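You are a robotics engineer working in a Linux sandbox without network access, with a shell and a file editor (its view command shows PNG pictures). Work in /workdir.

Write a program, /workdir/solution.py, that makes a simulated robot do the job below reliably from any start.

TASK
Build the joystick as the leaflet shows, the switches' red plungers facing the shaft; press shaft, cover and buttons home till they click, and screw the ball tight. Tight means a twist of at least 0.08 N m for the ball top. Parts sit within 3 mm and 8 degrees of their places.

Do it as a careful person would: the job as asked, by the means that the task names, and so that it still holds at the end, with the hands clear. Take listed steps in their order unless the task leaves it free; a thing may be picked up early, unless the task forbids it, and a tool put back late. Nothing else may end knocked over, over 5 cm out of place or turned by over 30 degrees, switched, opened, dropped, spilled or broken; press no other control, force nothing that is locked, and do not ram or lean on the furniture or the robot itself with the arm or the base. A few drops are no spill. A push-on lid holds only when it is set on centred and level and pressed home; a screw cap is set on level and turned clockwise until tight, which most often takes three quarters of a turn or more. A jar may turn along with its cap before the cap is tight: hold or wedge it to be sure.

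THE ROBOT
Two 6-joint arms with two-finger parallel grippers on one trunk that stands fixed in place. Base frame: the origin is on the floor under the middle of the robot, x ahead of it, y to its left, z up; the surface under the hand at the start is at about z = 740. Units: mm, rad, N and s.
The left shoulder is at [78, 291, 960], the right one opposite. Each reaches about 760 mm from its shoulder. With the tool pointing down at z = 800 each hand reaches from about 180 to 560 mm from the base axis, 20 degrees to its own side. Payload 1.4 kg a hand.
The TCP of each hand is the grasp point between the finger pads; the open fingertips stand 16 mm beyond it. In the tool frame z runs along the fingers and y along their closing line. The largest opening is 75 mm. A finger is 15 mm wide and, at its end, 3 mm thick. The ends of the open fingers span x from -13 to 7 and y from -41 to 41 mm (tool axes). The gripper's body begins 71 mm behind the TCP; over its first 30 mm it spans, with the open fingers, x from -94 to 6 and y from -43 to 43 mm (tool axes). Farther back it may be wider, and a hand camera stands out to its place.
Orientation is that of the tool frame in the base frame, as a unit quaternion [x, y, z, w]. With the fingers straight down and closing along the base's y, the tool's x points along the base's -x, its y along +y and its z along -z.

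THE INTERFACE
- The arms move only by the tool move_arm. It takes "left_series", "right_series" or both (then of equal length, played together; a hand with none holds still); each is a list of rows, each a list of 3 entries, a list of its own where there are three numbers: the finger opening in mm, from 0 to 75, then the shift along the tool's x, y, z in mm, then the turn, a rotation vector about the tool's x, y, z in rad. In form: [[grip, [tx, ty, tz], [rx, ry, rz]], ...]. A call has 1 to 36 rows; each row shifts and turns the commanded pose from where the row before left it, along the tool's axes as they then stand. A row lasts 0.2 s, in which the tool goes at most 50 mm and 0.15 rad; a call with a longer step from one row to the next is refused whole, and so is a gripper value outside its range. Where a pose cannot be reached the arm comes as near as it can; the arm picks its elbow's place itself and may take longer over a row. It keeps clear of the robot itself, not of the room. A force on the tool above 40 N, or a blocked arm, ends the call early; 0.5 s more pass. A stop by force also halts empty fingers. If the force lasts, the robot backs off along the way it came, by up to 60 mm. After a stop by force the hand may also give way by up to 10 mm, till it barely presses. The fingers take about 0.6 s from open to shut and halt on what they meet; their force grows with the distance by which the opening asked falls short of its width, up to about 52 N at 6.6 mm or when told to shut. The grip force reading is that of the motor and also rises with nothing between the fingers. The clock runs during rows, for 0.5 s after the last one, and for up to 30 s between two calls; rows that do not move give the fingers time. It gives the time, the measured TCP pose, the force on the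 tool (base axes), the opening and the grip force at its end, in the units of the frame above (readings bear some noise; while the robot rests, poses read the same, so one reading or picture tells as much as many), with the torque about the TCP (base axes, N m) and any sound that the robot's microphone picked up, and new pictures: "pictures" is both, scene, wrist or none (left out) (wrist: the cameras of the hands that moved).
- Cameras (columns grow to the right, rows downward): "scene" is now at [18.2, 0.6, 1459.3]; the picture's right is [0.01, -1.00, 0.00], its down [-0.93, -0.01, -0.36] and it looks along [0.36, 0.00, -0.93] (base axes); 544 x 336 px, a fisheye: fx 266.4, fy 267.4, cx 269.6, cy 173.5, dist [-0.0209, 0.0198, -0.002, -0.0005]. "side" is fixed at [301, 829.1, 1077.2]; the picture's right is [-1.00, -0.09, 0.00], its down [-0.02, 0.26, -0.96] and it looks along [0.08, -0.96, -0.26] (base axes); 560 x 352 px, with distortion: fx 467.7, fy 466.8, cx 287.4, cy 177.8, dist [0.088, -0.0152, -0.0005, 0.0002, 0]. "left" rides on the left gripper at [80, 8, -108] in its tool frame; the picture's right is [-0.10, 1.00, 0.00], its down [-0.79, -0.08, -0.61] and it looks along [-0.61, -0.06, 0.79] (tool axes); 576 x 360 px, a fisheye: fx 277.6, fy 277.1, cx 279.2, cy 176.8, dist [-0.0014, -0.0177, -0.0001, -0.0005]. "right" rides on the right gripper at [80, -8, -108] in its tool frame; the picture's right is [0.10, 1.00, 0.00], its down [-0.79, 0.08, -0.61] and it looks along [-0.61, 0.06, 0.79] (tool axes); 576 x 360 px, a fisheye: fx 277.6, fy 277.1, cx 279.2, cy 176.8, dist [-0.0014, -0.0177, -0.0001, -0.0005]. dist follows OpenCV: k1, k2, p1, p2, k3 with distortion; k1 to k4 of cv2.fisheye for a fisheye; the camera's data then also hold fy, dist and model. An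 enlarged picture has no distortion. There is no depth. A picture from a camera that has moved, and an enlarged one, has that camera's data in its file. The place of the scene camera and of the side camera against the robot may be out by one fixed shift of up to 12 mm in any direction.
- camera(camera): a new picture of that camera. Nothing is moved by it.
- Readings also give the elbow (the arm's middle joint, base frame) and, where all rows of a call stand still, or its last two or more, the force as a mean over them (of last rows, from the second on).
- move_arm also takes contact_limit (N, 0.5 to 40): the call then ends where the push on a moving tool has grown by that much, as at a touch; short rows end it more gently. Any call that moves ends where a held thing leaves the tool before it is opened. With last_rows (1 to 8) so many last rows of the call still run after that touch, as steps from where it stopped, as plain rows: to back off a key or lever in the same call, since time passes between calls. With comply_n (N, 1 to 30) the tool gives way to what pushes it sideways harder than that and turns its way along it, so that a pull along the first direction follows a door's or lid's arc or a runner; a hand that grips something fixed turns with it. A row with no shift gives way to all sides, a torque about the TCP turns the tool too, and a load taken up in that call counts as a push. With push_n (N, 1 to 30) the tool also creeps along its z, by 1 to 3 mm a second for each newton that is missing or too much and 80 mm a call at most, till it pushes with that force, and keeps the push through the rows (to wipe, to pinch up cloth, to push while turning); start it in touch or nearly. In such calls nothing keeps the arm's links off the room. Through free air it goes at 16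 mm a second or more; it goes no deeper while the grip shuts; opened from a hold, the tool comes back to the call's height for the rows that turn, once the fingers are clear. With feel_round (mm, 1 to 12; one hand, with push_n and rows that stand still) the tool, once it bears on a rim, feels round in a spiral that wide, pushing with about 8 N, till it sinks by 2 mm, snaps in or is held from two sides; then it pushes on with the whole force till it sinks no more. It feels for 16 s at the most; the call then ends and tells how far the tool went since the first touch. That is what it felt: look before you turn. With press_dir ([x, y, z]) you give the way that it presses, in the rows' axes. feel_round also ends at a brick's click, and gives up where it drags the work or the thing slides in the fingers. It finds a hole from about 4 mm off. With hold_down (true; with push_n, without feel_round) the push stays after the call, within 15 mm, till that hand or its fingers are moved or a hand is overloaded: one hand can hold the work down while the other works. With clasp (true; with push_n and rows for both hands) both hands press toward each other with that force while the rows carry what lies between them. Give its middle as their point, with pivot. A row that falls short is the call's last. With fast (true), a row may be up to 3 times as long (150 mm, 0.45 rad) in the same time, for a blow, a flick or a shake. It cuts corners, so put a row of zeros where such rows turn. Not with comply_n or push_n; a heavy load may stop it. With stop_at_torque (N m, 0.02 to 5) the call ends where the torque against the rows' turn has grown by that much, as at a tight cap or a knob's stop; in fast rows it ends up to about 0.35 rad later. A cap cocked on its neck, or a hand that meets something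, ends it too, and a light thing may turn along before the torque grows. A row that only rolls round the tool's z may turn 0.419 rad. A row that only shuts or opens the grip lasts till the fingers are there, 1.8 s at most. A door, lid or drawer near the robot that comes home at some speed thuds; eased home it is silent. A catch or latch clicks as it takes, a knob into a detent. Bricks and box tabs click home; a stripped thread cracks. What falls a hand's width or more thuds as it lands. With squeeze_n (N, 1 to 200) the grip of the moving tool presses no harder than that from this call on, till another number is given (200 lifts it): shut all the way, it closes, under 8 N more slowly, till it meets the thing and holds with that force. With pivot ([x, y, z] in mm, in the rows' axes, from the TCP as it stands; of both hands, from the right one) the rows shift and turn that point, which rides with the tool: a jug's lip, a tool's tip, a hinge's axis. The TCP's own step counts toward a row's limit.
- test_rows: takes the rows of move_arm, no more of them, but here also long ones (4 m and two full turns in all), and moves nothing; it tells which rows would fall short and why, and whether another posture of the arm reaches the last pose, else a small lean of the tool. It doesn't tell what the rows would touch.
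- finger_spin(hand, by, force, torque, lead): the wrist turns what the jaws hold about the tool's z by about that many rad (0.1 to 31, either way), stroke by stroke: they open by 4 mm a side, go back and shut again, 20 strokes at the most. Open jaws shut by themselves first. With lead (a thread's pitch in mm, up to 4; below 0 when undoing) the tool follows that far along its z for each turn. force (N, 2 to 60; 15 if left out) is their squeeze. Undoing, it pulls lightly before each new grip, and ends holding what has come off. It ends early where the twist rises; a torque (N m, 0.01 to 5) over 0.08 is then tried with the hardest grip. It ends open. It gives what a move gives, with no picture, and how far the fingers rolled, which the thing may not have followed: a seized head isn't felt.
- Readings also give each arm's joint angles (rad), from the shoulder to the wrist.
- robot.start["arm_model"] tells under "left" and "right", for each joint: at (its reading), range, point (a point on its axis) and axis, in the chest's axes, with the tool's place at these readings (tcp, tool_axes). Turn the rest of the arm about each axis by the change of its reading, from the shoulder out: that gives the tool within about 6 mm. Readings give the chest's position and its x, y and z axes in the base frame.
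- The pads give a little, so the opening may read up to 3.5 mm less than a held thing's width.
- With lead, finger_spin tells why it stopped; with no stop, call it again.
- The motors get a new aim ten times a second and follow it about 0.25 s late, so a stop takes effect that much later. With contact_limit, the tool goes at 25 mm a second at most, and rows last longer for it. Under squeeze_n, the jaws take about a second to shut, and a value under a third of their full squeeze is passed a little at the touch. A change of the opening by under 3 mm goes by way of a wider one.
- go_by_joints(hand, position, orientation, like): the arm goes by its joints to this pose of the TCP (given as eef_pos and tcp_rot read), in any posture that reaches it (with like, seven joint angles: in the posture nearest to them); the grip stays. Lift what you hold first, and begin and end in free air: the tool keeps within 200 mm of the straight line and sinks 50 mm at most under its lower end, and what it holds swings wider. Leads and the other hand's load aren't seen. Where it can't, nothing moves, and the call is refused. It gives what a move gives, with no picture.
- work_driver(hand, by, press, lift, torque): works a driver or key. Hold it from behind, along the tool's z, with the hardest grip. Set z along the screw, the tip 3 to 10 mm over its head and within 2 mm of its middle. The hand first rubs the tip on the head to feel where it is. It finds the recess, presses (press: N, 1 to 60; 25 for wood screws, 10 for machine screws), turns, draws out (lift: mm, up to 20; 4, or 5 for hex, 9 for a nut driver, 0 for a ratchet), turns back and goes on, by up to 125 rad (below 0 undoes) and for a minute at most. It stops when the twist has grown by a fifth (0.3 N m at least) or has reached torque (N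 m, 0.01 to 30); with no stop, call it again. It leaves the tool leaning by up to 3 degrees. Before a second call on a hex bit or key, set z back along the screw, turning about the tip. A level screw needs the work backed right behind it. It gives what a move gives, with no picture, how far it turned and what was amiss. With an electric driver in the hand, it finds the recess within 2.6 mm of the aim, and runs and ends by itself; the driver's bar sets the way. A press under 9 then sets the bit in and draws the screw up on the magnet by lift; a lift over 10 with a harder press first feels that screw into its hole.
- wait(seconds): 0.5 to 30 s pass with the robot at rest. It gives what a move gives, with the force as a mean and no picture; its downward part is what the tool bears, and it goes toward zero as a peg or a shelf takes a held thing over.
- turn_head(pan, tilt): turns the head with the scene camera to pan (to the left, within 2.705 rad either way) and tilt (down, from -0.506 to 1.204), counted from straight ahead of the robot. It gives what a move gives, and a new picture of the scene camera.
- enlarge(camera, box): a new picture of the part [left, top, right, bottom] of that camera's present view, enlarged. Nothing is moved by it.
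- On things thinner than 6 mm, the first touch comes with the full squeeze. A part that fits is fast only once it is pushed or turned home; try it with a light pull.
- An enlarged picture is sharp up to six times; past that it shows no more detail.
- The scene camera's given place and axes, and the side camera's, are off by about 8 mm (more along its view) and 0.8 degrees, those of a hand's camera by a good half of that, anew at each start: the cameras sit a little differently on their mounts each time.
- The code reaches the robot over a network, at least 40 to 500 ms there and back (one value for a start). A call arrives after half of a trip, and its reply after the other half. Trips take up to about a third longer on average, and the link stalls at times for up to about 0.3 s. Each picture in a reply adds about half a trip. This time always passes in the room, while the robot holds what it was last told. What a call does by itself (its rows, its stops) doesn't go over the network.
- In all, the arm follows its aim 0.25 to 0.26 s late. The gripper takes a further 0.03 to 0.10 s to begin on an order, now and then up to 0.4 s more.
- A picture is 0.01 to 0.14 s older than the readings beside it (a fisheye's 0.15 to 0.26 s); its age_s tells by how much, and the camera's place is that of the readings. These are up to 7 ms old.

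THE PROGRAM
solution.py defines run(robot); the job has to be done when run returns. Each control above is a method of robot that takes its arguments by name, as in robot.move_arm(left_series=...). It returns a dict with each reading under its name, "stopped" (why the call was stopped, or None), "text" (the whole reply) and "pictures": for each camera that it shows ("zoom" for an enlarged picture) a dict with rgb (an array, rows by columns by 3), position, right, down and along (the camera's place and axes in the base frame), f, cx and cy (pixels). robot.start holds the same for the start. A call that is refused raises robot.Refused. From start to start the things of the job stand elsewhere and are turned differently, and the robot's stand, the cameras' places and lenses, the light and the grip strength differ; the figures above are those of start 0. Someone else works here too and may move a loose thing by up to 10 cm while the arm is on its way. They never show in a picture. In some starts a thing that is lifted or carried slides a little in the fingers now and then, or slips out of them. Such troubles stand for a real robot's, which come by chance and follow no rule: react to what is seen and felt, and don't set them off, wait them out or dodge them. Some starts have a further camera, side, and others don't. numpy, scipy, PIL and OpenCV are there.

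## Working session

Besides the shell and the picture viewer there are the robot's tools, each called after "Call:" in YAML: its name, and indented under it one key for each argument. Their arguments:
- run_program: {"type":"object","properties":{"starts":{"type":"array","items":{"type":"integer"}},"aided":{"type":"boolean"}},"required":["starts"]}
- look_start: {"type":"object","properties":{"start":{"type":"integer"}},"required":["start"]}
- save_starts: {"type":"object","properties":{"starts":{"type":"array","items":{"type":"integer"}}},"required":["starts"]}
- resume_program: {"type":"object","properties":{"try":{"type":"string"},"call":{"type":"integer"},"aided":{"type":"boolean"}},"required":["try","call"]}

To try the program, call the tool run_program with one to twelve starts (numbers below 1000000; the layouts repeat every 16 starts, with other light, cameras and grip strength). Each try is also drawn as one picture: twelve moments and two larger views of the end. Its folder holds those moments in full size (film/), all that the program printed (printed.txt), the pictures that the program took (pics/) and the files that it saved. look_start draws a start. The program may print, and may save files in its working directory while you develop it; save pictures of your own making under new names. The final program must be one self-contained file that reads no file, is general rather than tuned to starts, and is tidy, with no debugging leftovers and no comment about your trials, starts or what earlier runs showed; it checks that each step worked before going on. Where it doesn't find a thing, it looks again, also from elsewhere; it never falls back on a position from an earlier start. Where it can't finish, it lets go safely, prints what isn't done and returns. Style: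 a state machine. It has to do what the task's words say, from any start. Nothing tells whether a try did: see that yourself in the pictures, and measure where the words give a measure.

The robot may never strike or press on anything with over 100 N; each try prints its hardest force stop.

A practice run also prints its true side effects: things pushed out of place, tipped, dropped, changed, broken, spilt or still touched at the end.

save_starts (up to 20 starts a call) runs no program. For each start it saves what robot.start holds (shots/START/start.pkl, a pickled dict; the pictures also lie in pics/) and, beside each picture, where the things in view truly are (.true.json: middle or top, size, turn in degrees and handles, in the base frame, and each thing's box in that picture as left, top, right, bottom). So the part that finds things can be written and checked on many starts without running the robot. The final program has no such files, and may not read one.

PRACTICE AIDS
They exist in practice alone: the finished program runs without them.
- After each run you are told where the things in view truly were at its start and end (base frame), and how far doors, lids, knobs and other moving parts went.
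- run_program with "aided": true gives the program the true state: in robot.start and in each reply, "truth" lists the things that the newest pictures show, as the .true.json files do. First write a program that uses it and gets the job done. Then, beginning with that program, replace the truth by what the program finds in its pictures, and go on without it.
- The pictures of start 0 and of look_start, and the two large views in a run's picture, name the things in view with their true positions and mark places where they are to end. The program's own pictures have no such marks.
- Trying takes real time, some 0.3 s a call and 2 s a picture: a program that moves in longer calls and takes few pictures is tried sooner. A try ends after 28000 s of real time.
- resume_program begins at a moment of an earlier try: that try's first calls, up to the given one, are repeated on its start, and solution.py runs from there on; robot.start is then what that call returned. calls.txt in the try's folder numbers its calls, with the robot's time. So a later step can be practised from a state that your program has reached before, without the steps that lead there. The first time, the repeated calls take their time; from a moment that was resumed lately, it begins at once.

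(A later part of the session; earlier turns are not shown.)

```bash
cd /workdir && cat src/f_plan.py src/g_arm.py
```

```text
# ----------------------------------------------------------------------------
# Planning: which hand holds a part how, and the way there
# ----------------------------------------------------------------------------

# Leans of the hand toward where its camera looks, and what each costs.
TILTS = {0.0: 0.0, 0.2: 0.5, -0.2: 0.8, 0.38: 1.2, -0.37: 1.6, 0.55: 2.0, 0.7: 2.8, 0.82: 3.5,
         1.05: 4.5}
LIFT = 30.0
STROKE_GAP = 48.0
OWN_FRONT = 150.0  # the robot's own mounting plate ends here; it would also block the camera
OWN_PLATE = np.mgrid[OWN_FRONT:OWN_FRONT + 1, -390:391:15, 830:921:15].reshape(3, -1).T


@dataclass
class Plan:
    part: Thing
    hand: str
    hold: Hold
    grasp: np.ndarray  # the tool in the part's frame
    skew: float  # by how much the jaws turn the part as they shut
    target: np.ndarray  # where the part is to go
    cost: float
    relay: bool = False  # the target is a spot on the bench


@dataclass
class Stroke:
    hand: str
    first: np.ndarray  # the tool's pose at its start, from the ball's centre
    angle: float
    cost: float


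class Clutter:
    """All that a hand has to keep clear of."""

    def __init__(self, world, skip=None):
        points, margins = [OWN_PLATE], [np.zeros(len(OWN_PLATE))]
        for thing in world.things:
            carrier = thing.host or thing
            if carrier.pose is not None and skip not in (thing, carrier):
                points.append(apply(thing.place, thing.kind.shape.skin))
                margins.append(np.full(len(points[-1]), carrier.kind.margin))
        self.points, self.margins = np.concatenate(points), np.concatenate(margins)

    def room(self, tool, gap, load=()):
        """The least distance from the gripper and from the solids it carries."""
        local = apply(inverse(tool), self.points)
        near = (np.abs(local - [0, 0, -80]) < [150, 130, 210]).all(1)
        solids = [*HAND_SOLIDS, *finger_solids(round(gap)), *load]
        return (outside(local[near], solids) - self.margins[near]).min(initial=50)

    def opening(self, tool, width):
        """The finger gap that is best for coming down round a part, and the room it leaves."""
        choices = [(width + 2 * play, min(self.room(shifted(tool, UP * up), width + 2 * play)
                                          for up in (0, 15, 35)), play) for play in (8, 5, 3)]
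        return max(choices, key=lambda choice: min(choice[1] + 1, choice[2]))[:2]


def strain(world, hand, tools):
    """The cost of tool poses: high near the joints' limits, endless beyond them."""
    q = world.readings(hand, tools)
    slack = joint_slack(q)
    cost = 3 * np.clip(0.3 - slack, 0, None).sum(-1) + 0.1 * abs(q[..., 5]) + 0.5 * abs(q[..., 1])
    ahead = (tools @ [-WRIST_TO_TCP[0], 0, -110, 1])[..., 0] - OWN_FRONT
    cost += 0.03 * np.clip(115 - ahead, 0, None)
    return np.where((slack.min(-1) > 0.07) & (ahead > 75), cost, np.inf)


def near_body(tool):
    return tool[2, 3] < 930 and apply(tool, gripper_corners(40))[:, 0].min() < OWN_FRONT + 110


def blindness(grasp):
    """The cost of holding the cover so that the camera cannot see past its edge."""
    beyond = (np.abs(apply(grasp, CAMERA)[:2]) - COVER.shape.skin[:, :2].max(0)).max()
    return 0.2 * np.clip(20 - beyond, 0, 18)


@lru_cache
def grasps_of(kind):
    """Every grasp that leaves the hand clear of the part itself and of the table."""
    found = []
    for hold in kind.holds:
        solids = HAND_SOLIDS + finger_solids(round(hold.width + 6))
        for yaw, (tilt, cost) in product(hold.yaws, TILTS.items()):
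            grasp = hold.grasp(yaw, tilt)
            lift = max(0, 1.5 - apply(grasp, gripper_corners(hold.width))[:, 2].min())
            grasp = shifted(grasp, UP * lift)
            if lift < 2.5 and outside(apply(inverse(grasp), kind.shape.skin), solids).min() > 0:
                found.append((hold, grasp, cost + hold.cost + (kind is COVER and blindness(grasp))))
    holds, grasps, costs = zip(*found)
    return holds, np.array(grasps), np.array(costs)


def turned(kind, at):
    """All the poses in which a part looks as it does in this one."""
    period = kind.period or math.pi / 12
    return [at @ pose(yaw=k * period) for k in range(round(2 * math.pi / period))]


def strains(world, tools, rise):
    """For each hand, the cost of tool poses from which it must be able to rise so far."""
    return np.array([np.maximum(strain(world, hand, tools),
                                strain(world, hand, shifted(tools, UP * rise)) / 2)
                     for hand in SIDES])


class Grips:
    """The ways to take hold of a thing, with their costs for each hand."""

    def __init__(self, world, thing):
        self.world, self.thing, self.clutter = world, thing, Clutter(world, thing)
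        self.holds, self.grasps, self.costs = grasps_of(thing.kind)
        self.skew, self.tools, self.confinements = 0.0, None, {}

    def at(self, place, rise=LIFT, skew=0.0):
        """Skewed jaws meet the thing at an angle, and square it up as they shut."""
        self.skew, self.tools = skew, place @ pose(yaw=skew) @ self.grasps
        self.costs = self.costs + strains(self.world, self.tools, rise) + 4 * abs(skew)
        for k in np.flatnonzero(np.isfinite(self.costs).any(0)):
            self.costs[:, k] += self.crowding(self.tools[k], self.holds[k].spread(skew))
        return self

    def only(self, hand, hold, grasp):
        self.holds, self.grasps = [hold], grasp[None]
        self.costs = np.array([[0 if side == hand else np.inf] for side in SIDES])
        return self

    def crowding(self, tool, width):
        room = self.clutter.opening(tool, width)[1]
        return np.inf if room < 0 else 0.15 * max(0, 9 - room)

    def confinement(self, arm, k):
        if self.tools is not None and (arm, k) not in self.confinements:
            self.confinements[arm, k] = arm.confinement(self.tools[k])
        return self.confinements.get((arm, k), 0.0)

    def table(self, targets, rise=LIFT, twist=0.0):
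        """The cost, by hand, target and grasp, of bringing the thing to the targets."""
        able = np.isfinite(self.costs).any(0)
        table = np.full((len(SIDES), len(targets), len(able)), np.inf)
        ends = [strains(self.world, (targets @ pose(yaw=-turn))[:, None] @ self.grasps[able], rise)
                for turn in {0.0, twist / 2, twist}]
        table[..., able] = self.costs[:, None, able] + np.max(ends, 0)
        return table

    def plan(self, targets, rise=LIFT, twist=0.0, extras=0.0):
        """The cheapest plan, or None; extras are further costs of the targets."""
        table = self.table(np.array(targets), rise, twist) + np.reshape(extras, (-1, 1))
        best, found = None, 0
        for _ in range(600):
            side, target, k = np.unravel_index(table.argmin(), table.shape)
            cost, table[side, target, k] = table[side, target, k], np.inf
            if cost == np.inf or best and (cost > best.cost - 0.2 or found > 25):
                break
            arm, tool = self.world.arms[list(SIDES)[side]], targets[target] @ self.grasps[k]
            if self.confinement(arm, k) == np.inf:
                table[side, :, k] = np.inf
                continue
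            bar = best.cost if best else np.inf
            cost += self.confinement(arm, k) + self.crowding(tool, self.holds[k].width)
            found += cost < np.inf
            if cost < bar and (cost := cost + arm.confinement(tool)) < bar:
                best = Plan(self.thing, arm.hand, self.holds[k], self.grasps[k], self.skew,
                            targets[target], cost)
        return best


def cheapest(plans):
    return min(filter(None, plans), key=lambda plan: plan.cost, default=None)


def depth_in(outline, points):
    """How far the points lie inside the convex hull of an outline; below zero outside it."""
    return -outside(points, [hull(outline[:, :2])])


def free_spots(world, thing, near, avoid=()):
    """Poses on the bench where a thing can be set down, and what each costs."""
    grid = np.mgrid[280:521:24, -300:301:24].reshape(2, -1).T.astype(float)
    radius = thing.kind.radius
    room = cKDTree(Clutter(world, thing).points[:, :2]).query(grid)[0] - radius
    for outline in avoid:
        room = np.minimum(room, -depth_in(outline, grid) - radius)
    good = (room > 8) & (depth_in(world.bench, grid) > 0.8 * radius + 15)
    cost = 0.04 * np.clip(40 - room, 0, None) + np.linalg.norm(grid - near[:2], axis=1) / 400
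    yaws = np.arange(12) * math.pi / 6
    spots = [pose([*spot, TABLE], yaw=yaw) for spot in grid[good] for yaw in yaws]
    return np.reshape(spots, (-1, 4, 4)), np.repeat(cost[good], len(yaws))


class Planner:
    """Plans the next move of a part toward the seat of a step."""

    def __init__(self, world, step):
        self.world, self.step = world, step
        self.seat = world.the(BASE).pose @ shifted(step.seat, UP * step.drop)

    def to_seat(self, grips):
        kind = self.step.kind
        return grips.plan(turned(kind, self.seat), self.step.clear - self.step.drop, kind.twist)

    def to_bench(self, choices, near, avoid=()):
        """Sets the part down where it can be taken up again for its seat."""
        thing = choices[0].thing
        spots, costs = free_spots(self.world, thing, near, avoid)
        onward = Grips(self.world, thing).at(self.seat, self.step.clear - self.step.drop)
        costs = costs + onward.table(spots).min((0, 2))
        plan = cheapest(grips.plan(spots, extras=costs) for grips in choices)
        return plan and replace(plan, relay=True)

    def direct(self, part):
        return self.to_seat(Grips(self.world, part).at(part.place))

    def relay(self, part, avoid=()):
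        if part.kind is SHAFT:
            return None
        skews = (0, 0.3, -0.3, 0.6, -0.6) if part.kind is SWITCH else (0,)
        choices = [Grips(self.world, part).at(part.place, skew=skew) for skew in skews]
        return self.to_bench(choices, part.place[:3, 3], avoid)

    def clearing(self, part, steps):
        """Moves another part out of the way of the hand."""
        for other in self.world.standing():
            near = min(norm((other.pose - at)[:2, 3]) for at in (part.place, self.seat))
            if other is part or not other.kind.holds or near > 150 + other.kind.radius:
                continue
            stood, other.pose = other.pose, None
            plan = self.direct(part) or self.relay(part)
            other.pose = stood
            if plan:
                avoid = [apply(at @ plan.grasp, gripper_corners(60))
                         for at in (part.place @ pose(yaw=plan.skew), plan.target)]
                step = next(step for step in steps if step.kind is other.kind and not step.done)
                if plan := Planner(self.world, step).relay(other, avoid):
                    return plan
        return None


def swung(tool, centre, angle):
    """The pose turned clockwise about the upright line through a point."""
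    return pose(centre, yaw=-angle) @ pose(-centre) @ tool


def turning_room(world, hand, tool, centre, angles):
    """For each angle, whether the open hand can be swung so far round the ball."""
    tools = np.array([swung(tool, centre, angle) for angle in angles])
    clutter = Clutter(world, world.the(BALL))
    costs = np.max([strain(world, hand, shifted(tools, UP * up)) for up in (-7, 10)], 0)
    return [cost < np.inf and clutter.room(shifted(at, UP * -7), STROKE_GAP) > 4
            for cost, at in zip(costs, tools)]


def best_stroke(world, centre):
    """The longest easy stroke round the ball, or None."""
    angles, strokes = np.arange(140) * math.pi / 35, []
    for hand, (tilt, cost) in product(SIDES, TILTS.items()):
        grasp, run = shifted(BALL.holds[0].grasp(0, tilt), -np.array(BALL_CENTRE)), 0
        room = turning_room(world, hand, shifted(grasp, centre), centre, angles[:70])
        for angle, free in zip(angles, room + room):
            run = run + 1 if free else 0
            span = (run - 1) * angles[1]
            used = min(0.88 * span, 2.7)
            if used > 0.25:
                first = swung(grasp, np.zeros(3), angle - (span + used) / 2)
                strokes.append(Stroke(hand, first, used, 0.25 * cost - used - 0.05 * span))
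    return cheapest(strokes)


def raised(side, q, height):
    """The arm's posture with the TCP straight above, as near as the joints allow."""
    tool = forward(side, q)
    tool[2, 3] = max(tool[2, 3], height)
    inward = (swivel_point(side) - tool[:3, 3]) * [0.01, 0.01, 0]
    while np.isnan(q := joints_for(side, tool)).any():
        tool = shifted(tool, inward)
    return within_limits(q, 0.03)


def route(world, hand, start, goal, gap, load, floor):
    """Joint angles that lead straight up, across above everything, and straight down."""
    side, clutter = SIDES[hand], Clutter(world)
    ends = [forward(side, q)[2, 3] for q in (start, goal)]

    def room(level):
        a, b = raised(side, start, level), raised(side, goal, level)
        step = jacobian(side, (a + b) / 2) @ (b - a)
        path = np.linspace(a, b, 2 + int(norm(step[:3]) / 15 + norm(step[3:]) / 0.15))
        return min(clutter.room(forward(side, q + world.joint_errors(hand, q)), gap, load)
                   for q in path)

    levels = np.arange(max(floor, min(ends)), max(*ends, 960) + 1, 20)
    level = next((z for z in levels if room(z) > 16), None) or max(levels, key=room)
    up, down = ([raised(side, q, z) for z in np.arange(level, end, -25)]
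                for q, end in zip((start, goal), ends))
    return up[::-1] + down + [goal]
# ----------------------------------------------------------------------------
# An arm with its gripper and camera
# ----------------------------------------------------------------------------

# Ways to shake the joints loose; the later ones serve where the robot's body is in the way.
DITHERS = [FRICTION * signs * size for size in (1, 0.6, 0.3, 0)
           for signs in ([1, 1, -1, -1, -1, 1], [-1, 1, -1, -1, 1, -1])]


class Trouble(Exception):
    """A step did not go as planned."""


class Outdated(Trouble):
    """A closer look shows that the plan no longer fits."""


class Arm:
    def __init__(self, robot, world, hand):
        self.robot, self.world, self.hand, self.side = robot, world, hand, SIDES[hand]
        world.arms[hand], self.sounds = self, ""
        self.take(robot.start)
        self.aim, self.grip, self.droop = self.q, 75.0, np.zeros(6)
        self.whole = robot.start["pictures"][hand]
        self.mount = inverse(forward(self.side, self.q)) @ camera_pose(self.whole)
        self.load = self.held = None
        self.parked = self.tied = False

    def take(self, reply):
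        self.reply = reply
        self.q = read_joints(self.hand, reply)
        self.gap = reply[self.hand + "_finger_gap"]
        self.force = np.array(reply[self.hand + "_wrist_force"])
        self.torque = np.array(reply[self.hand + "_torque"])
        self.listen(reply)

    def listen(self, reply):
        self.sounds += " ".join(line for line in reply["text"].splitlines() if "heard" in line)

    @property
    def tool(self):
        return forward(self.side, self.q + self.world.joint_errors(self.hand, self.q))

    def joints(self, tool):
        q = self.world.readings(self.hand, tool)
        if not q[2] > JOINT_LOW[2] - 0.01:
            raise Trouble("a pose is out of reach")
        return q

    def reaches(self, tool):
        return joint_slack(self.world.readings(self.hand, tool)).min() > 0.04

    def leg(self, start, end, stride, count=1):
        """The fewest rows that lead from one set of joint angles to another."""
        tools = [forward(self.side, q) for q in np.linspace(start, end, count + 1)]
        steps = [inverse(a) @ b for a, b in zip(tools, tools[1:])]
        rows = [[self.grip, step[:3, 3].tolist(), rotvec(step[:3, :3]).tolist()] for step in steps]
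        excess = max(max(norm(shift) / 45, norm(turn) / 0.14) for _, shift, turn in rows) / stride
        return rows if excess <= 1 else self.leg(start, end, stride, math.ceil(count * excess))

    def rows(self, aims, stride=1):
        aims = [self.aim, *within_limits(aims)]
        return [row for a, b in zip(aims, aims[1:]) for row in self.leg(a, b, stride)]

    def allows(self, aims):
        """Whether the robot will follow these joint angles without meeting its own body."""
        if not any(near_body(forward(self.side, q)) for q in aims):
            return True
        series = {self.hand + "_series": self.rows(aims, 3)[:36]}
        return "fall short" not in self.robot.test_rows(**series)["text"]

    def confinement(self, tool):
        """The cost of how close the robot's body is to the way down to a pose.

        The arm that is at work would be in the other's way, so it tries the mirror image."""
        if not near_body(tool):
            return 0.0
        arm = next((arm for arm in self.world.arms.values() if not arm.parked), self)
        mirror = 1 if arm is self else np.array([-1, 1, 1, 1, -1, -1])
        for margin, cost in ((16, 0.0), (10, 1.0), (4, 3.5)):
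            q = self.world.readings(self.hand, shifted(tool, [-margin, 0, -3])) * mirror
            if np.isfinite(q).all():
                down = [raised(arm.side, q, tool[2, 3] + up) for up in (200, 70, 50, 30, 15, -3)]
                if arm.allows([raised(arm.side, arm.aim, 950), *down]):
                    return cost
        return np.inf

    def play_first(self, choices):
        """Play the first of these ways that the robot allows."""
        for aims in choices:
            if self.allows(aims):
                return self.play(aims)
        raise Trouble("the robot's body is in the way")

    def play(self, aims):
        """Command these joint angles one after the other."""
        rows, self.aim = self.rows(aims), within_limits(aims[-1])
        for first in range(0, len(rows), 36):
            self.take(self.robot.move_arm(**{self.hand + "_series": rows[first:first + 36]}))
            if self.reply["stopped"] or "out of reach" in self.reply["text"]:
                self.aim, self.droop = self.q, np.zeros(6)
                raise Trouble(self.reply["stopped"] or "the arm fell short")

    def resync(self, tool):
        """Go to a pose in free air such that the commanded pose is known again."""
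        self.aim = self.joints(tool)
        read = forward(self.side, self.aim)
        self.take(self.robot.go_by_joints(
            hand=self.hand, position=read[:3, 3].tolist(),
            orientation=Rotation.from_matrix(read[:3, :3]).as_quat().tolist()))

    def line(self, tool, count):
        """Joint angles in so many steps along the straight line to a pose."""
        start = self.tool
        step = difference(tool, start)
        return np.array([self.joints(nudged(start, step * (k + 1) / count)) for k in range(count)])

    def travel(self, tool, grip=None):
        """Go to a pose over all that is in the way, and stay till the arm has come to rest."""
        self.parked = False
        load = placed([self.load.shape.envelope], self.held) if self.load else ()
        self.grip = self.grip if grip is None else grip
        goal, gap = self.joints(tool), max(self.gap, self.grip)
        paths = (route(self.world, self.hand, self.q, goal, gap, load, floor) for floor in (0, 900))
        self.play_first([q + self.droop for q in path + [goal] * 5] for path in paths)

    def ease(self, tool, speed=2.5, learn=True):
        """Go straight to a pose; a dying dither keeps friction from holding the joints back."""
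        step = difference(tool, self.tool)
        path = self.line(tool, max(5, math.ceil(norm(step[:3]) / speed + norm(step[3:]) / 0.05)))
        sizes = [2.0] * (len(path) - 2) + [1.8, 1.6, 1.4, 1.2, 1.0, 0.7, 0, 0]
        aims = path[np.minimum(range(len(sizes)), len(path) - 1)] + self.droop
        sizes = sizes * (-1.0) ** np.arange(len(sizes), 0, -1)
        self.play_first(aims + np.outer(sizes, dither) for dither in DITHERS)
        miss = difference(self.tool, tool)
        if learn:
            if norm(miss[:3]) > 11:
                raise Trouble("something holds the hand back")
            self.droop = np.clip(self.droop + 0.4 * (path[-1] - self.q), -FRICTION / 2, FRICTION / 2)
        return miss

    def push(self, tool, force):
        """Push straight down with a force, the tool being at about this pose."""
        q = self.joints(tool)
        aim = q + self.droop - force * jacobian(self.side, q)[2] / STIFFNESS
        self.play_first([*np.linspace(self.aim, aim, 4)[1:],
                         *(aim + np.outer([1.6, -1.6, 1.4, -1.2, 0.8, 0], dither))]
                        for dither in DITHERS)

    def set_grip(self, grip):
        self.grip = float(np.clip(grip, 0, 75))
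        self.play([self.aim] * 3)

    def swing(self, tool, centre, start, end, force):
        """Turn a pose about the upright through a point, leading each joint by its friction."""
        angles = np.linspace(start, end, math.ceil(abs(end - start) / 0.125) + 1)
        path = np.array([self.joints(swung(tool, centre, angle)) for angle in angles])
        lead = 0.7 * FRICTION * np.clip(np.gradient(path, abs(angles[1] - start), axis=0) / 0.03, -1, 1)
        self.play([q + self.droop + ahead - force * jacobian(self.side, q)[2] / STIFFNESS
                   for q, ahead in zip(path[1:], lead[1:])])

    def has(self, hold):
        """Whether the fingers' gap is that of this hold."""
        return -4.5 < self.gap - hold.width < 2.5

    def take_hold(self, part, place, hold):
        self.set_grip(0)
        log("grip", None, [], self.gap, hold.width)  #D
        part.lose()
        if not self.has(hold):
            raise Trouble(f"the fingers did not get the {part.kind.name}")
        held = inverse(self.tool) @ place
        self.load, self.held = part, shifted(held, [0, -apply(held, hold.point)[1], 0])
        part.held = True

    def tug(self):
        """Whether the held part is fast: the hand does not follow a light pull."""
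        low = self.tool
        self.ease(shifted(low, UP * 8), learn=False)
        log("pull", None, [], difference(self.tool, low)[:3], self.force)  #D
        return self.tool[2, 3] < low[2, 3] + 4

    def let_go(self, grip):
        """Stop pushing, then open."""
        self.play([self.q + self.droop])
        if self.load:
            self.load.held, self.load = False, None
        self.set_grip(grip)

    def withdraw(self):
        """Rise straight out of the work, as far as the arm can."""
        tool = self.tool
        top = max(0, TABLE + 135 + (self.load.kind.height if self.load else 0) - tool[2, 3])
        for rise, ahead in product(np.linspace(top, 0, 8)[:-1], (0, 20, 50)):
            above = shifted(tool, [ahead, 0, rise])
            if rise > 5 and self.reaches(above) and self.allows(self.line(above, 6)):
                return self.ease(above, 6, learn=False)

    def park(self):
        home = hand_down([230, 430 * self.side, 950])
        if not self.parked:
            if self.world.standing():
                self.travel(home)
            self.resync(home)
            self.parked = True

    def calibrate(self):
        """Learn how the camera sits from where it sees the fingers."""
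        for grip, radius in ((75, 62), (36, 42)):
            self.set_grip(grip)
            view = self.view(apply(self.tool, [0, 0, 8]), radius)
            view.picture.blockers = []
            shape = finger_outline(self.gap)
            expected, _, spread = self.world.expect(view, None)
            fit = view.picture.search(shape, expected, spread, expected[:3, 2], tries=8)
            log("calibrate", view, [(shape, fit)], self.hand, fit.score)  #D
            if fit.score > GOOD_FIT:
                self.world.learn(view, None, shape, fit)

    def enlarge(self, point, radius):
        trim = self.world.trims[self.hand][:6]
        direction = apply(inverse(self.tool @ nudged(self.mount, trim)), point)
        box = zoom_box(self.whole, direction, radius / norm(direction))
        reply = self.robot.enlarge(camera=self.hand, box=box)
        self.listen(reply)
        return reply["pictures"]["zoom"]

    def view(self, point, radius):
        """An enlarged picture round a point."""
        return self.as_view(Picture(self.enlarge(point, radius)))

    def as_view(self, picture):
        """A picture just taken, with the fingers marked as hiding things."""
        trim = self.world.trims[self.hand][:6]
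        turn = forward(self.side, self.q)[:3, :3].T @ picture.read[:3, :3]
        mount = pose(self.mount[:3, 3], turn)
        picture.blockers = placed(finger_solids(round(self.gap)), inverse(nudged(mount, trim)))
        return View(self.hand, picture, mount, self.q)
```

```bash
cd /workdir && cat src/h_eyes.py; cat src/i_job.py | head -260
```

```text
# ----------------------------------------------------------------------------
# Looking
# ----------------------------------------------------------------------------


class Eyes:
    def __init__(self, robot, world):
        self.robot, self.world = robot, world

    def scan_from_head(self):
        scene = self.robot.turn_head(pan=0.0, tilt=1.05)["pictures"]["scene"]
        back = inverse(camera_pose(scene))
        boxes = [zoom_box(scene, apply(back, [x, y, TABLE]), 0.22)
                 for x, y in product((290, 570), (-270, 10, 290))]
        picture = top_view([self.robot.enlarge(camera="scene", box=box)["pictures"]["zoom"]
                            for box in boxes])
        view = View("scene", picture, picture.read)
        Survey(self.world, view).whole()
        log("survey", view, [(t.shape, Fit(self.world.expect(view, t)[0])) for t in self.world.standing()], [t.kind.name for t in self.world.missing()])  #D

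    def scan_from_hand(self, arm):
        ahead = (arm.tool @ [-30, 0, 240, 1])[0]
        tiles = [arm.enlarge([ahead, arm.tool[1, 3] + aside, TABLE], 150) for aside in (-230, 0, 230)]
        view = arm.as_view(top_view(tiles))
        Survey(self.world, view).partial()
        log("survey", view, [(t.shape, Fit(self.world.expect(view, t)[0])) for t in self.world.standing()], [t.kind.name for t in self.world.missing()])  #D

    def see(self, view, thing, least=GOOD_FIT):
        """Where a standing thing is according to this view, unless the hand's load hides it."""
        world, picture = self.world, view.picture
        own, expected = picture.blockers, world.expect(view, thing)[0]
        if world.arms[view.camera].load and len(picture.visible_edges(thing.shape, expected)[0]) < 30:
            return thing.pose
        picture.blockers = own + placed(world.solids_near(thing), inverse(world.camera(view)))
        fit = world.find(view, thing)
        if fit.score < least + 0.15:
            moved = world.find(view, thing, 5, 0.1 if thing.kind.period else 0)
            if moved.score > max(fit.score + 0.12, GOOD_FIT + 0.1):
                world.doubt(thing, 5, 0.1)
                fit = moved
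        log("see", view, [(thing.shape, fit)], thing.kind.name, round(fit.score, 2), fit.count, difference(world.camera(view) @ fit.pose, thing.pose) * DEG)  #D
        if fit.score < least:
            raise Trouble(f"the {thing.kind.name} is not where it was")
        seen = world.learn(view, thing, thing.shape, fit)
        picture.blockers = own
        return seen

    def see_load(self, arm, view):
        """Measure how the held part sits in the fingers, and let it hide what is behind it."""
        kind, picture = arm.load.kind, view.picture
        tool = self.world.expect(view, None)[0]
        expected = tool @ arm.held
        fit, slid = (picture.search(kind.shape, expected, spread_of(tool, shift, turn),
                                    expected[:3, 2], kind.period, 4)
                     for shift, turn in (([1.2, 0.5, 0.25], [0.01, 0.02, 0.015]),
                                         ([3, 0.5, 5], [0.01, 0.1, 0.05])))
        step = difference(inverse(tool) @ slid.pose, arm.held)
        scores = fit.score, slid.score  #D
        if slid.score > fit.score + 0.04 and (abs(step[2]) > 2.2 or norm(step[3:]) > 0.05):
            fit = slid
        if fit.score < 0.65 and kind.period:
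            spread = spread_of(tool, [3, 1, 3], [0.01] * 3) + spread_of(expected, [0] * 3, [0, 0, 0.3])
            askew = picture.search(kind.shape, expected, spread, expected[:3, 2], kind.period, 8)
            fit = askew if askew.score > fit.score + 0.1 else fit
        log("load", view, [(kind.shape, fit)], kind.name, *scores, fit.score, fit.count, difference(inverse(tool) @ fit.pose, arm.held) * DEG, step * DEG)  #D
        if fit.score < 0.45:
            raise Trouble(f"the {kind.name} is not seen in the fingers")
        arm.held = inverse(tool) @ fit.pose
        picture.blockers = picture.blockers + placed(kind.shape.solids, fit.pose)

    def see_seated(self, view, kind, seat):
        """The pose, in the base's frame, of a part that should be on a seat; None if unseen."""
        base, picture = self.world.the(BASE), view.picture
        own, back = picture.blockers, inverse(self.world.camera(view))
        picture.blockers = own + placed(kind.shape.solids, back @ base.pose @ seat)
        frame = self.see(view, base, 0.4)
        frame = inverse(self.world.camera(view)) @ frame
        picture.blockers = own + placed(base.kind.shape.solids, frame)
        for rider in base.riders:
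            if rider.seat is not seat:
                picture.blockers += placed(rider.kind.shape.solids, frame @ rider.seat)
        spread = spread_of(frame, [0.6, 0.6, 4], [0.03, 0.03, 0.03])
        fit = picture.search(kind.shape, frame @ seat, spread, frame[:3, 2], kind.period)
        log("seated", view, [(kind.shape, fit)], kind.name, fit.score, fit.count, difference(inverse(frame) @ fit.pose, seat) * DEG)  #D
        return inverse(frame) @ fit.pose if fit.score > 0.45 else None
# ----------------------------------------------------------------------------
# The job: a state machine in which each state returns the next one
# ----------------------------------------------------------------------------

PATIENCE = 6  # troubles that one step may have
THREAD = 6.0  # the length of the ball's thread, at 1 mm a turn
FORCES = (4, 8, 12, 17, 23)  # N, tried in turn on a part that has to click
TIGHT = 0.17  # N m beyond the running torque


@dataclass(eq=False)
class Step:
    name: str
    kind: Kind
    seat: np.ndarray  # in the base's frame
    catches: tuple  # heights above the seat at which the part can catch on something
    clear: float  # the height above the seat at which it is brought in
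    drop: float = 0.0  # the height above the seat at which it is let go
    clicks: bool = False
    done: bool = False
    troubles: int = 0
    relays: int = 0


def leaflet_steps():
    return [*[Step(f"switch {k + 1}", SWITCH, seat, (9.5,), 26)
              for k, seat in enumerate(SWITCH_SEATS)],
            Step("shaft", SHAFT, pose([*AXIS, 13]), (11.5,), 36, clicks=True),
            Step("ring", RING, pose([*AXIS, SOCKET_TOP]), (78.5, 68.5), 94, drop=11),
            Step("cover", COVER, pose([0, 0, 12]), (58, 15), 120, clicks=True),
            *[Step(f"button {k + 1}", BUTTON, pose([*hole, 28]), (18,), 34, drop=5, clicks=True)
              for k, hole in enumerate(BUTTON_HOLES)],
            Step("sleeve", SLEEVE, pose([*AXIS, 61]), (42, 32), 58),
            Step("ball", BALL, pose([*AXIS, 95]), (8,), 24, drop=THREAD)]


class Job:
    def __init__(self, robot):
        self.robot, self.world = robot, World()
        self.eyes = Eyes(robot, self.world)
        self.arms = {hand: Arm(robot, self.world, hand) for hand in SIDES}
        self.base, self.steps = self.world.the(BASE), leaflet_steps()
        self.world.the(SHAFT).sit(self.world.the(HOLDER), SHAFT_IN_HOLDER)
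        self.arm = self.plan = self.stroke = None
        self.seat = self.goal = None  # the part's seat in the base's frame, and as last seen
        self.catches, self.attempts = [], 0
        self.turned, self.torques = 0.0, []

    @property
    def step(self):
        return next((step for step in self.steps if not step.done), None)

    def run(self, state):
        while state:
            checkpoint(self, state)  #D
            try:
                state = state()
            except (Trouble, self.robot.Refused, np.linalg.LinAlgError) as trouble:
                print(f"Trouble in {state.__name__}: {trouble}")
                state = self.after_trouble(state, trouble)
        undone = [step.name for step in self.steps if not step.done]
        print("Not done: " + ", ".join(undone) if undone else "The joystick is built.")

    def after_trouble(self, state, trouble):
        if state == self.finish:
            return None
        if self.step is None or state == self.give_up:
            return self.finish
        self.step.troubles += 1
        if self.step.troubles > PATIENCE:
            return self.give_up
        return self.choose if isinstance(trouble, Outdated) else self.recover

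    # -- helpers --

    def use(self, arm):
        for other in self.arms.values():
            if other is not arm:
                other.park()
        self.arm = arm
        return arm

    def loose_parts(self):
        return [part for part in self.world.all(self.step.kind)
                if part.host is not self.base and (part.host or part).pose is not None]

    def look_at_seat(self, radius=60):
        """Measure the held part and its seat in one picture."""
        arm, kind = self.arm, self.step.kind
        middle = apply(arm.tool @ arm.held, UP * kind.height / 3)
        view = arm.view(middle, max(radius, kind.radius + 15))
        self.eyes.see_load(arm, view)
        self.goal = self.eyes.see(view, self.base, 0.4 if kind is COVER else 0.5) @ self.seat

    def miss(self):
        return difference(self.arm.tool @ self.arm.held, self.goal)

    def above_seat(self, height, aside=(0, 0)):
        """The tool's pose that has the held part so high above its seat."""
        return shifted(self.goal, [*aside, height]) @ inverse(self.arm.held)

    def clicked(self):
        return self.step.clicks and any(word in self.arm.sounds for word in ("snap", "click"))

    def let_go(self, rise):
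        arm = self.arm
        arm.let_go(Clutter(self.world).opening(arm.tool, self.plan.hold.width)[0])
        arm.ease(shifted(arm.tool, UP * rise), 5, learn=False)

    # -- states: getting to know the bench --

    def prepare(self):
        for arm in self.arms.values():
            arm.park()
            arm.calibrate()
        return self.survey

    def survey(self):
        for arm in self.arms.values():
            arm.park()
        self.eyes.scan_from_head()
        return self.look_around

    def look_around(self):
        """Look with the hands' cameras for what the head did not find."""
        for (x, z, tilt), arm in product(((300, 1000, 0.0), (440, 960, 0.4)), self.arms.values()):
            if any(not thing.kind.rough for thing in self.world.missing()):
                self.use(arm).travel(hand_down([x, 190 * arm.side, z], 0, tilt),
                                     None if arm.load else 75)
                self.eyes.scan_from_hand(arm)
        if self.base.pose is None:
            raise Trouble("the base is not found")
        return self.sight

    def sight(self):
        """Each arm looks at a thing from high above, which ties it to the head's view."""
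        for arm in self.arms.values():
            if not arm.tied:
                root = swivel_point(arm.side)
                thing = min((thing for thing in self.world.standing() if not thing.kind.rough),
                            key=lambda thing: abs(norm(thing.pose[:2, 3] - root[:2]) - 380)
                            + {BASE: 0, COVER: 100}.get(thing.kind, 200))
                away = (thing.pose[:3, 3] - root) * [1, 1, 0]
                stand = root + away * min(1, 400 / norm(away)) + UP * -70
                tilt = np.clip((norm(away) - 450) / 400, 0, 0.5)
                self.use(arm).travel(hand_down(stand, math.atan2(away[1], away[0]), tilt), 75)
                self.eyes.see(arm.view(thing.pose[:3, 3], thing.kind.radius + 35), thing)
                arm.tied = True
        return self.choose

    # -- states: taking a part --

    def choose(self):
        step = self.step
        if step is None:
            return self.finish
        if any(arm.load for arm in self.arms.values()):
            return self.choose_again
        if step.kind is BALL and self.world.the(BALL).host:
            return self.reach_ball
        planner, parts = Planner(self.world, step), self.loose_parts()
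        if not parts:
            raise Trouble(f"no {step.kind.name} is found")
        plan = cheapest(map(planner.direct, parts))
        if plan is None or plan.cost > 4.5 and not step.relays:
            plan = (cheapest(map(planner.relay, parts)) or plan
                    or cheapest(planner.clearing(part, self.steps) for part in parts))
        if plan is None or plan.relay and step.relays > 4:
            raise Trouble(f"no hand can bring the {step.kind.name} to its place")
        self.plan = plan
        log("plan", None, [], step.name, plan.part.kind.name, plan.hand, plan.hold.point, round(math.asin(-plan.grasp[2, 0]), 2), round(plan.cost, 2), plan.part.place[:3, 3], plan.relay, plan.skew)  #D
        return self.fetch

    def choose_again(self):
        """With a part still in the hand: try its seat anew, or set it down for a fresh hold."""
        arm = self.use(self.arms[self.plan.hand])
        planner = Planner(self.world, self.step)
        grips = Grips(self.world, arm.load).only(arm.hand, self.plan.hold, inverse(arm.held))
        onward = arm.load.kind is self.step.kind and planner.to_seat(grips)
        if not onward or self.step.troubles % 2 == 0 and arm.load.kind is not SHAFT:
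            onward = planner.to_bench([grips], self.base.pose[:3, 3]) or onward
        if not onward:
            raise Trouble(f"there is no place for the {arm.load.kind.name}")
        self.plan = onward
        return self.set_down if onward.relay else self.carry

    def fetch(self):
        plan, part = self.plan, self.plan.part
        arm, carrier = self.use(self.arms[plan.hand]), part.host or part
        planned, grasp = part.place, pose(yaw=plan.skew) @ plan.grasp
        gap = Clutter(self.world, part).opening(planned @ grasp, plan.hold.spread(plan.skew))[0]
        above = part.kind.height - plan.hold.point[2] + 24
        arm.travel(shifted(planned @ grasp, UP * above), min(75, gap + 16))
        arm.grip = gap
        for border, height in ((28, above - 10), (12, 0)):
            self.eyes.see(arm.view(part.place[:3, 3], carrier.kind.radius + border), carrier)
            if (abs(wrap(heading(part.place) - heading(planned))) > 0.3 or not all(
                    arm.reaches(shifted(part.place @ grasp, UP * up)) for up in (0, 20))):
                raise Outdated(f"the {part.kind.name} stands otherwise than was planned for")
            miss = arm.ease(shifted(part.place @ grasp, UP * height))
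        log("down", None, [], miss * DEG, arm.droop * 1e3)  #D
        for _ in range(2):
            if np.abs(miss[:3]).max() > 1.3:
                miss = arm.ease(part.place @ grasp)
                log("down", None, [], miss * DEG, arm.droop * 1e3)  #D
        if np.abs(miss[:3]).max() > 5:
            raise Trouble(f"the fingers do not get round the {part.kind.name}")
        arm.take_hold(part, part.place @ pose(yaw=plan.skew), plan.hold)
        arm.play(arm.line(shifted(arm.tool, UP * 20), 4) + arm.droop)
        return self.set_down if plan.relay else self.carry

    def set_down(self):
        arm, target = self.arm, self.plan.target
        part = arm.load
        arm.travel(shifted(target, UP * 20) @ inverse(arm.held))
        self.eyes.see_load(arm, arm.view((arm.tool @ arm.held)[:3, 3], part.kind.radius + 28))
        arm.ease(shifted(target, UP * -1) @ inverse(arm.held), learn=False)
        arm.push(target @ inverse(arm.held), 1.5)
        stands = arm.tool @ arm.held
        self.let_go(part.kind.height - self.plan.hold.point[2] + 22)
        self.world.put(part, pose([*stands[:2, 3], TABLE], yaw=heading(stands)), 3, 0.1)
        self.step.relays += 1
        self.eyes.see(arm.view(part.pose[:3, 3], part.kind.radius + 28), part)
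        return self.choose

    # -- states: fitting a part --

    def carry(self):
        arm, step = self.arm, self.step
        self.seat = min(turned(step.kind, step.seat), key=lambda seat: abs(wrap(
            heading(self.base.pose @ seat) - heading(self.plan.target))))
        self.goal = self.base.pose @ self.seat
        self.catches, self.attempts, arm.sounds = list(step.catches), 0, ""
        if step.kind is COVER:
            return self.peer
        arm.travel(self.above_seat(step.clear))
        self.look_at_seat()
        return self.align

    def peer(self):
        """The cover will hide the base, so look at that from a little to one side."""
        arm, over = self.arm, self.above_seat(self.step.clear)
        facing = heading(over @ pose(matrix=FLIP))
        asides = [shifted(over, rot(UP * (facing + turn)) @ [far, 0, 0])
                  for turn, far in ((0, 55), (0.8, 60), (-0.8, 60), (1.6, 65), (-1.6, 65))]
        arm.travel(next(filter(arm.reaches, asides), over))
        view = arm.view(self.base.pose[:3, 3], 115)
        self.eyes.see_load(arm, view)
        self.goal = self.eyes.see(view, self.base) @ self.seat
        arm.travel(self.above_seat(self.step.clear))
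        return self.align

    def align(self):
        for _ in range(3):
            self.arm.ease(self.above_seat(self.catches[0] + 5), 3.5)
            self.look_at_seat()
            log("hover", None, [], self.miss() * DEG, self.arm.droop * 1e3)  #D
            if norm(self.miss()[:2]) < 1.4:
                break
        return self.insert
```

```bash
cd /workdir && cat src/i_job.py | tail -n +261; cat hooks.py go0.py go.py build.sh final.sh head.txt tail.txt rep.sh ed.py
```

```text
    def insert(self):
        """Try the part lightly at its next catch; each new attempt aims a little aside."""
        arm, catch = self.arm, self.catches[0]
        asides = [(0, 0), (0, 0), *circle(1.2, count=5)]
        if self.attempts >= len(asides):
            raise Trouble(f"the {self.step.name} does not go in")
        tool = self.above_seat(catch - 3, asides[self.attempts])
        arm.ease(tool, 1.5, learn=False)
        arm.push(tool, 2.5)
        self.world.doubt(self.base, 0.5, 0.005)
        log("peck", None, [], self.miss() * DEG, arm.force)  #D
        if self.step.kind is BALL:
            return self.start_thread
        if self.miss()[2] > catch - 2.2:
            self.attempts += 1
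            return self.align
        self.catches.pop(0)
        return self.align if self.catches else self.lower

    def lower(self):
        arm, step = self.arm, self.step
        arm.ease(self.above_seat(step.drop), 2.5, learn=False)
        if step.drop:
            return self.release
        for force in FORCES if step.clicks else FORCES[:1]:
            if not self.clicked():
                arm.push(self.above_seat(0), force)
                log("press", None, [], force, self.miss() * DEG, arm.force)  #D
        if self.clicked():
            return self.release
        self.look_at_seat()
        miss = self.miss()
        log("seen", None, [], miss * DEG, arm.force)  #D
        if norm(miss[:2]) > 2.2 or miss[2] > (1.5 if step.clicks else 5.5) or norm(miss[3:]) > 0.12:
            return self.try_again
        return self.release if not step.clicks or arm.tug() else self.try_again

    def try_again(self):
        self.catches = self.catches or list(self.step.catches[-1:])
        self.attempts += 1
        self.arm.ease(shifted(self.arm.tool, UP * (self.catches[0] + 5 - self.miss()[2])), 3.5)
        return self.align

    def release(self):
        step, top = self.step, self.step.kind.height - self.plan.hold.point[2]
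        self.let_go(max(top, step.catches[0] - step.drop if step.kind is RING else 0) + 20)
        self.world.doubt(self.base, 1.0, 0.01)
        if step.kind is BUTTON:
            return self.press_home
        return self.accept if step.clicks else self.check

    def press_home(self):
        """Press on the top of the part with the shut fingers, harder and harder till it clicks."""
        arm = self.arm
        arm.set_grip(1)
        tips = apply(arm.tool, box((-5.5, 5.3), [0], [TIP]))
        top = apply(self.goal, UP * (self.step.kind.height + np.ptp(tips[:, 2]) / 2))
        touch = shifted(arm.tool, top - tips.mean(0))
        arm.ease(shifted(touch, UP * 7), 3.5)
        for force in FORCES:
            if not self.clicked():
                arm.push(touch, force)
                log("press", None, [], force, difference(arm.tool, touch) * DEG, arm.force)  #D
        arm.ease(shifted(touch, UP * 22), 5, learn=False)
        arm.set_grip(self.plan.hold.width + 14)
        self.world.doubt(self.base, 1.0, 0.01)
        return self.accept if self.clicked() else self.check

    def check(self):
        arm, step = self.arm, self.step
        view = arm.view(apply(self.base.pose, self.seat[:3, 3]), 50)
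        found = self.eyes.see_seated(view, step.kind, self.seat)
        miss = None if found is None else difference(found, self.seat)
        if found is None or miss[2] < -4.5:
            raise Trouble(f"the {step.name} is not in its place")
        home = (miss[2] < (3 if step.kind is SWITCH else 4.5) and norm(miss[:2]) < 2.8
                and norm(miss[3:]) < 0.13)
        if home and not step.clicks:
            return self.accept
        place = self.base.pose @ found
        arm.ease(shifted(place, UP * max(0, step.drop - miss[2] - 2)) @ inverse(arm.held))
        arm.take_hold(self.plan.part, place, self.plan.hold)
        if home and arm.tug():
            self.let_go(30)
            return self.accept
        return self.try_again

    def accept(self):
        self.plan.part.sit(self.base, self.seat)
        self.step.done, self.arm.sounds = True, ""
        truth(self.robot)  #D
        return self.choose

    # -- states: screwing the ball on --

    def at_thread(self):
        miss = self.miss()
        return norm(miss[:2]) < 2.8 and miss[2] < THREAD + 3.5

    def start_thread(self):
        """Turn the ball as far as this hold allows, and try it with a light pull."""
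        arm = self.arm
        if not self.at_thread():
            return self.try_again
        tool, centre = arm.tool, apply(arm.tool @ arm.held, BALL_CENTRE)
        angles = np.arange(0, 2.3, 0.1)
        room = turning_room(self.world, arm.hand, tool, centre, angles[1:])
        angle = angles[(room + [False]).index(False)]
        for start, end in pieces(angle, 0.45):
            arm.swing(tool, centre, start, end, 3)
        if not arm.tug():
            arm.swing(shifted(tool, UP * 10), centre, angle + 0.01, 0, 0)
            return self.try_again
        self.turned = angle
        arm.load.sit(self.base, self.step.seat)
        self.let_go(32)
        return self.reach_ball

    def ball_centre(self, base):
        height = max(0, THREAD - self.turned / (2 * math.pi))
        return apply(base @ self.step.seat, BALL_CENTRE) + UP * height

    def reach_ball(self):
        self.world.doubt(self.base, 1.5, 0.02)
        centre = self.ball_centre(self.base.pose)
        self.stroke = best_stroke(self.world, centre)
        if self.stroke is None:
            raise Trouble("no hand can turn the ball")
        arm = self.use(self.arms[self.stroke.hand])
        arm.travel(shifted(self.stroke.first, centre + UP * 40), STROKE_GAP + 10)
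        log("stroke", None, [], self.stroke.hand, math.asin(-self.stroke.first[2, 0]), self.stroke.angle)  #D
        if self.ball_height() is None:
            self.world.the(BALL).lose()
            raise Trouble("the ball is not on the shaft")
        return self.screw

    def ball_height(self):
        """How far above its seat the ball is seen; None if it is not there."""
        seat = self.world.the(BALL).seat
        view = self.arm.view(apply(self.base.pose, [*AXIS, 70]), 80)
        found = self.eyes.see_seated(view, BALL, seat)
        return None if found is None else found[2, 3] - seat[2, 3]

    def screw(self):
        """One stroke of the wrist round the shaft, in pieces between which the torque is read."""
        arm, stroke = self.arm, self.stroke
        if self.turned > 2 * math.pi * (THREAD + 5):
            raise Trouble("the ball does not get tight")
        self.world.doubt(self.base, 0.7, 0.007)
        view = arm.view(apply(self.base.pose, [*AXIS, 50]), 75)
        centre = self.ball_centre(self.eyes.see(view, self.base))
        tool = shifted(stroke.first, centre)
        arm.grip = STROKE_GAP
        arm.ease(tool, 4)
        arm.set_grip(0)
        if abs(arm.gap - BALL.holds[0].width + 1.5) > 3.5:
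            raise Trouble("the ball is not between the fingers")
        near_end = self.turned + stroke.angle > 2 * math.pi * (THREAD - 0.8)
        for start, end in pieces(stroke.angle, 0.2 if near_end else 0.4):
            arm.swing(tool, centre, start, end, 2)
            self.turned += end - start
            if self.resists():
                arm.swing(tool, centre, end, end + 0.06, 2)
                if self.resists():
                    return self.check_ball
        log("turned", None, [], self.turned, np.array(self.torques[-len(pieces(stroke.angle, 0.2 if near_end else 0.4)):]) * 100, arm.gap)  #D
        arm.let_go(STROKE_GAP)
        arm.swing(tool, centre, stroke.angle, 0, 0)
        return self.screw

    def resists(self):
        self.torques.append(self.arm.torque[2])
        return self.torques[-1] > TIGHT + np.clip(np.median(self.torques), 0.03, 0.12)

    def check_ball(self):
        """A ball that resists is tight only if it is all the way down."""
        arm = self.arm
        log("tight", None, [], self.turned, np.array(self.torques[-8:]) * 100)  #D
        arm.let_go(STROKE_GAP + 6)
        arm.ease(shifted(arm.tool, UP * 30), 5, learn=False)
        self.world.doubt(self.base, 5, 0.1)
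        height = self.ball_height()
        if height is None or height > 2 and self.turned < 2 * math.pi * (THREAD - 0.7):
            raise Trouble("the ball is not all the way down")
        self.step.done = True
        truth(self.robot)  #D
        return self.finish

    # -- states: troubles and the end --

    def recover(self):
        """Get the hand out of the work, keeping a part that it still has, and look afresh."""
        arm = self.arm
        if arm and not arm.parked:
            if arm.load and self.clicked():
                self.let_go(40)
                self.accept()
            elif arm.load and arm.load.kind is BALL and self.at_thread():
                arm.load.sit(self.base, self.step.seat)
                self.let_go(32)
            elif arm.load and (arm.load.host or not arm.has(self.plan.hold)):
                arm.let_go(self.plan.hold.width + 10)
            elif not arm.load and arm.grip < arm.gap:
                arm.let_go(arm.gap + 12)
            arm.withdraw()
        for thing in self.world.standing():
            self.world.doubt(thing, 1.5, 0.02)
        return self.survey if self.arm else self.prepare

    def give_up(self):
        arm = self.arm
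        if arm and arm.load and arm.has(self.plan.hold):
            arm.withdraw()
            grips = Grips(self.world, arm.load).only(arm.hand, self.plan.hold, inverse(arm.held))
            spots, costs = free_spots(self.world, arm.load, arm.tool[:3, 3])
            if plan := grips.plan(spots, extras=costs):
                self.plan = plan
                self.set_down()
        return self.finish

    def finish(self):
        if self.arm and not self.arm.parked:
            if self.arm.grip < self.arm.gap:
                self.arm.let_go(self.arm.gap + 12)
            self.arm.withdraw()
        for arm in self.arms.values():
            arm.park()
        return None


def pieces(angle, size):
    """An angle cut into equal pieces of at most this size."""
    cuts = np.linspace(0, angle, math.ceil(angle / size) + 1)
    return list(zip(cuts, cuts[1:]))
import pickle,time,os,glob,sys
np.set_printoptions(precision=1,suppress=True,linewidth=170)
DEG=np.array([1,1,1,57.3,57.3,57.3])
class Counted:
    Refused=Exception
    def __init__(s,r): s.r=r;s.n=0;s.start=r.start;s.Refused=r.Refused;s.truth={};s.clock=0
    def __getattr__(s,k):
        f=getattr(s.r,k)
        def g(**kw):
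            s.n+=1;r=f(**kw);s.clock=r.get('clock',s.clock);s.last=r
            if 'truth' in r and r['truth']: s.truth=r['truth']
            odd=[l for l in r['text'].split('\n') if 'joints allow' not in l and not l.startswith(('left_','right_','chest','head','clock','stops so far')) and l.strip()]
            if k not in('enlarge','test_rows','turn_head') and odd: print('   !',s.n,k,' | '.join(odd)[:400])
            return r
        return g
R=None;T0=time.time();LOGN=[0]
def log(tag,view,items,*a):
    LOGN[0]+=1;name=''
    if view is not None:
        pic=view.picture;name=f'v{R.n:03d}_{tag}'
        im=np.clip(255*(pic.rgb[...,::-1]/255.)**(1/1.4),0,255).astype(np.uint8).copy()
        for k,(sh,fit) in enumerate(items):
            P,_=pic.visible_edges(sh,fit.pose)
            for x,y in pic.pixels(apply(fit.pose,P)): cv2.circle(im,(int(x*16),int(y*16)),12,[(0,255,255),(255,0,255),(0,255,0)][k%3],-1,cv2.LINE_AA,4)
        cv2.imwrite(name+'.jpg',im)
        if tag!='survey': pickle.dump(dict(rgb=cv2.imencode('.png',pic.rgb)[1],f=pic.focal,centre=pic.centre,read=pic.read,blockers=pic.blockers,mount=view.mount,joints=view.joints,camera=view.camera,poses=[f.pose for _,f in items],a=a),open(name+'.pkl','wb'))
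    print(f'{R.n:3d} {tag}',*[round(x,2) if isinstance(x,float) else x for x in a],flush=True)
KINDS={k.name:k for k in KIT}
class Pk(pickle.Pickler):
    def persistent_id(s,o):
        if isinstance(o,Kind): return ('kind',o.name)
        if isinstance(o,Counted): return ('robot',)
        if isinstance(o,type) and o.__module__==Job.__module__: return ('cls',o.__name__)
class Un(pickle.Unpickler):
    def persistent_load(s,p): return KINDS[p[1]] if p[0]=='kind' else R if p[0]=='robot' else globals()[p[1]]
def checkpoint(job,state):
    print(f'== {state.__name__} call {R.n} clock {R.clock:.0f} real {time.time()-T0:.0f}',flush=True)
    if state.__name__=='recover': truth(R,True)
    with open(f's{R.n:03d}.state','wb') as f: Pk(f).dump((job,state.__name__))
def resume(folder,n):
    job,name=Un(open(glob.glob(f'/workdir/runs/{folder}*/s{n:03d}.state')[0],'rb')).load();R.n=n
    return job,getattr(job,name)
def truth(R,every=False):
    if 'truth' not in R.start: return
    b=[t for t in R.truth if t['name']=='joystick base']
    c=b[0]['centre'] if b else None
    print('   T',*[(t['name'][-6:],*map(int,t['centre']),int(t['yaw']),t['tilt']) for t in R.truth if 'mailer' not in t['name'] and (every or c is None or norm(np.subtract(t['centre'],c)[:2])<60)])
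def summary():
    sys.stdout.flush();print('.'*1500)
def run(robot):
    global R
    R=Counted(robot);job=Job(R)
    job.run(job.prepare)
    print(' '*3000)
def run(robot):
    global R
    R=Counted(robot);job,st=resume('033_start83',307);a=job.arms['left'];a.take(robot.start)
    def show(t): print(t,a.q.round(2).tolist(),((a.aim-a.q)*1e3).round(0),(difference(forward(1,a.aim),forward(1,a.q))*DEG).round(1))
    show('start');goal=shifted(a.tool,UP*10);a.droop=np.zeros(6)
    for k in range(2): a.ease(goal,learn=False);show('ease')
    a.resync(goal);show('resync')
    for k in range(2): a.ease(goal,learn=False);show('ease')
    a.ease(shifted(goal,UP*10),learn=False);show('up')
    a.ease(goal,learn=False);show('down')
    a.ease(shifted(goal,[-25,20,0]),learn=False);show('in')
    a.ease(goal,learn=False);show('out')
    a.ease(shifted(goal,[6,-5,0]),learn=False);show('out more')
    a.ease(goal,learn=False);show('back')
    a.resync(goal);a.ease(goal,learn=False);show('resync ease')
#!/bin/bash
# usage: build.sh [extra files]
cd /workdir; python3 - "$@" <<'P'
import sys,glob
open('solution.py','w').write('\n\n'.join(open(f).read() for f in sorted(glob.glob('src/[a-z]_*.py'))+sys.argv[1:]))
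P
python3 -m py_compile solution.py
#!/bin/bash
cd /workdir; python3 - <<'P'
import glob
parts=[''.join(l for l in open(f) if not l.rstrip().endswith('#D')) for f in sorted(glob.glob('src/[a-z]_*.py'))]
s=open('head.txt').read()+'\n'+'\n\n'.join(parts+[open('tail.txt').read()])
open('solution.py','w').write(s)
P
python3 -m py_compile solution.py; wc solution.py; awk 'length>100{print FILENAME": "FNR": "length}' solution.py; grep -n "log(\|#D\|DEG\|truth\|checkpoint\|open(" solution.py | grep -v "np.log("
"""Builds the arcade joystick from its kit.

The head's camera finds the parts; each hand's camera then measures the part in its fingers and
the part's seat in one picture, by fitting the edges of their shapes. A state machine (Job) takes
the parts in the leaflet's order, checks each one in its seat, and screws the ball tight.
"""
def run(robot):
    job = Job(robot)
    job.run(job.prepare)
#!/bin/bash
# usage: rep.sh 029
for d in /workdir/runs/$1_start*; do echo "## $(basename $d) $(grep '^==' $d/printed.txt | tail -1)"; grep -n "Trouble\|Not done\|is built\|Error\|Traceback\| ! " $d/printed.txt | grep -v "heard: snap$" | grep -v "move_arm stops so far" | cut -c1-170 | head -${2:-10}; done
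def sub(f,a,b):
    f=f if '.' in f else [x for x in __import__('glob').glob('/workdir/src/*.py') if x.split('/')[-1][0]==f][0]
    s=open(f).read();assert s.count(a)==1,(f,s.count(a),a);open(f,'w').write(s.replace(a,b))
```

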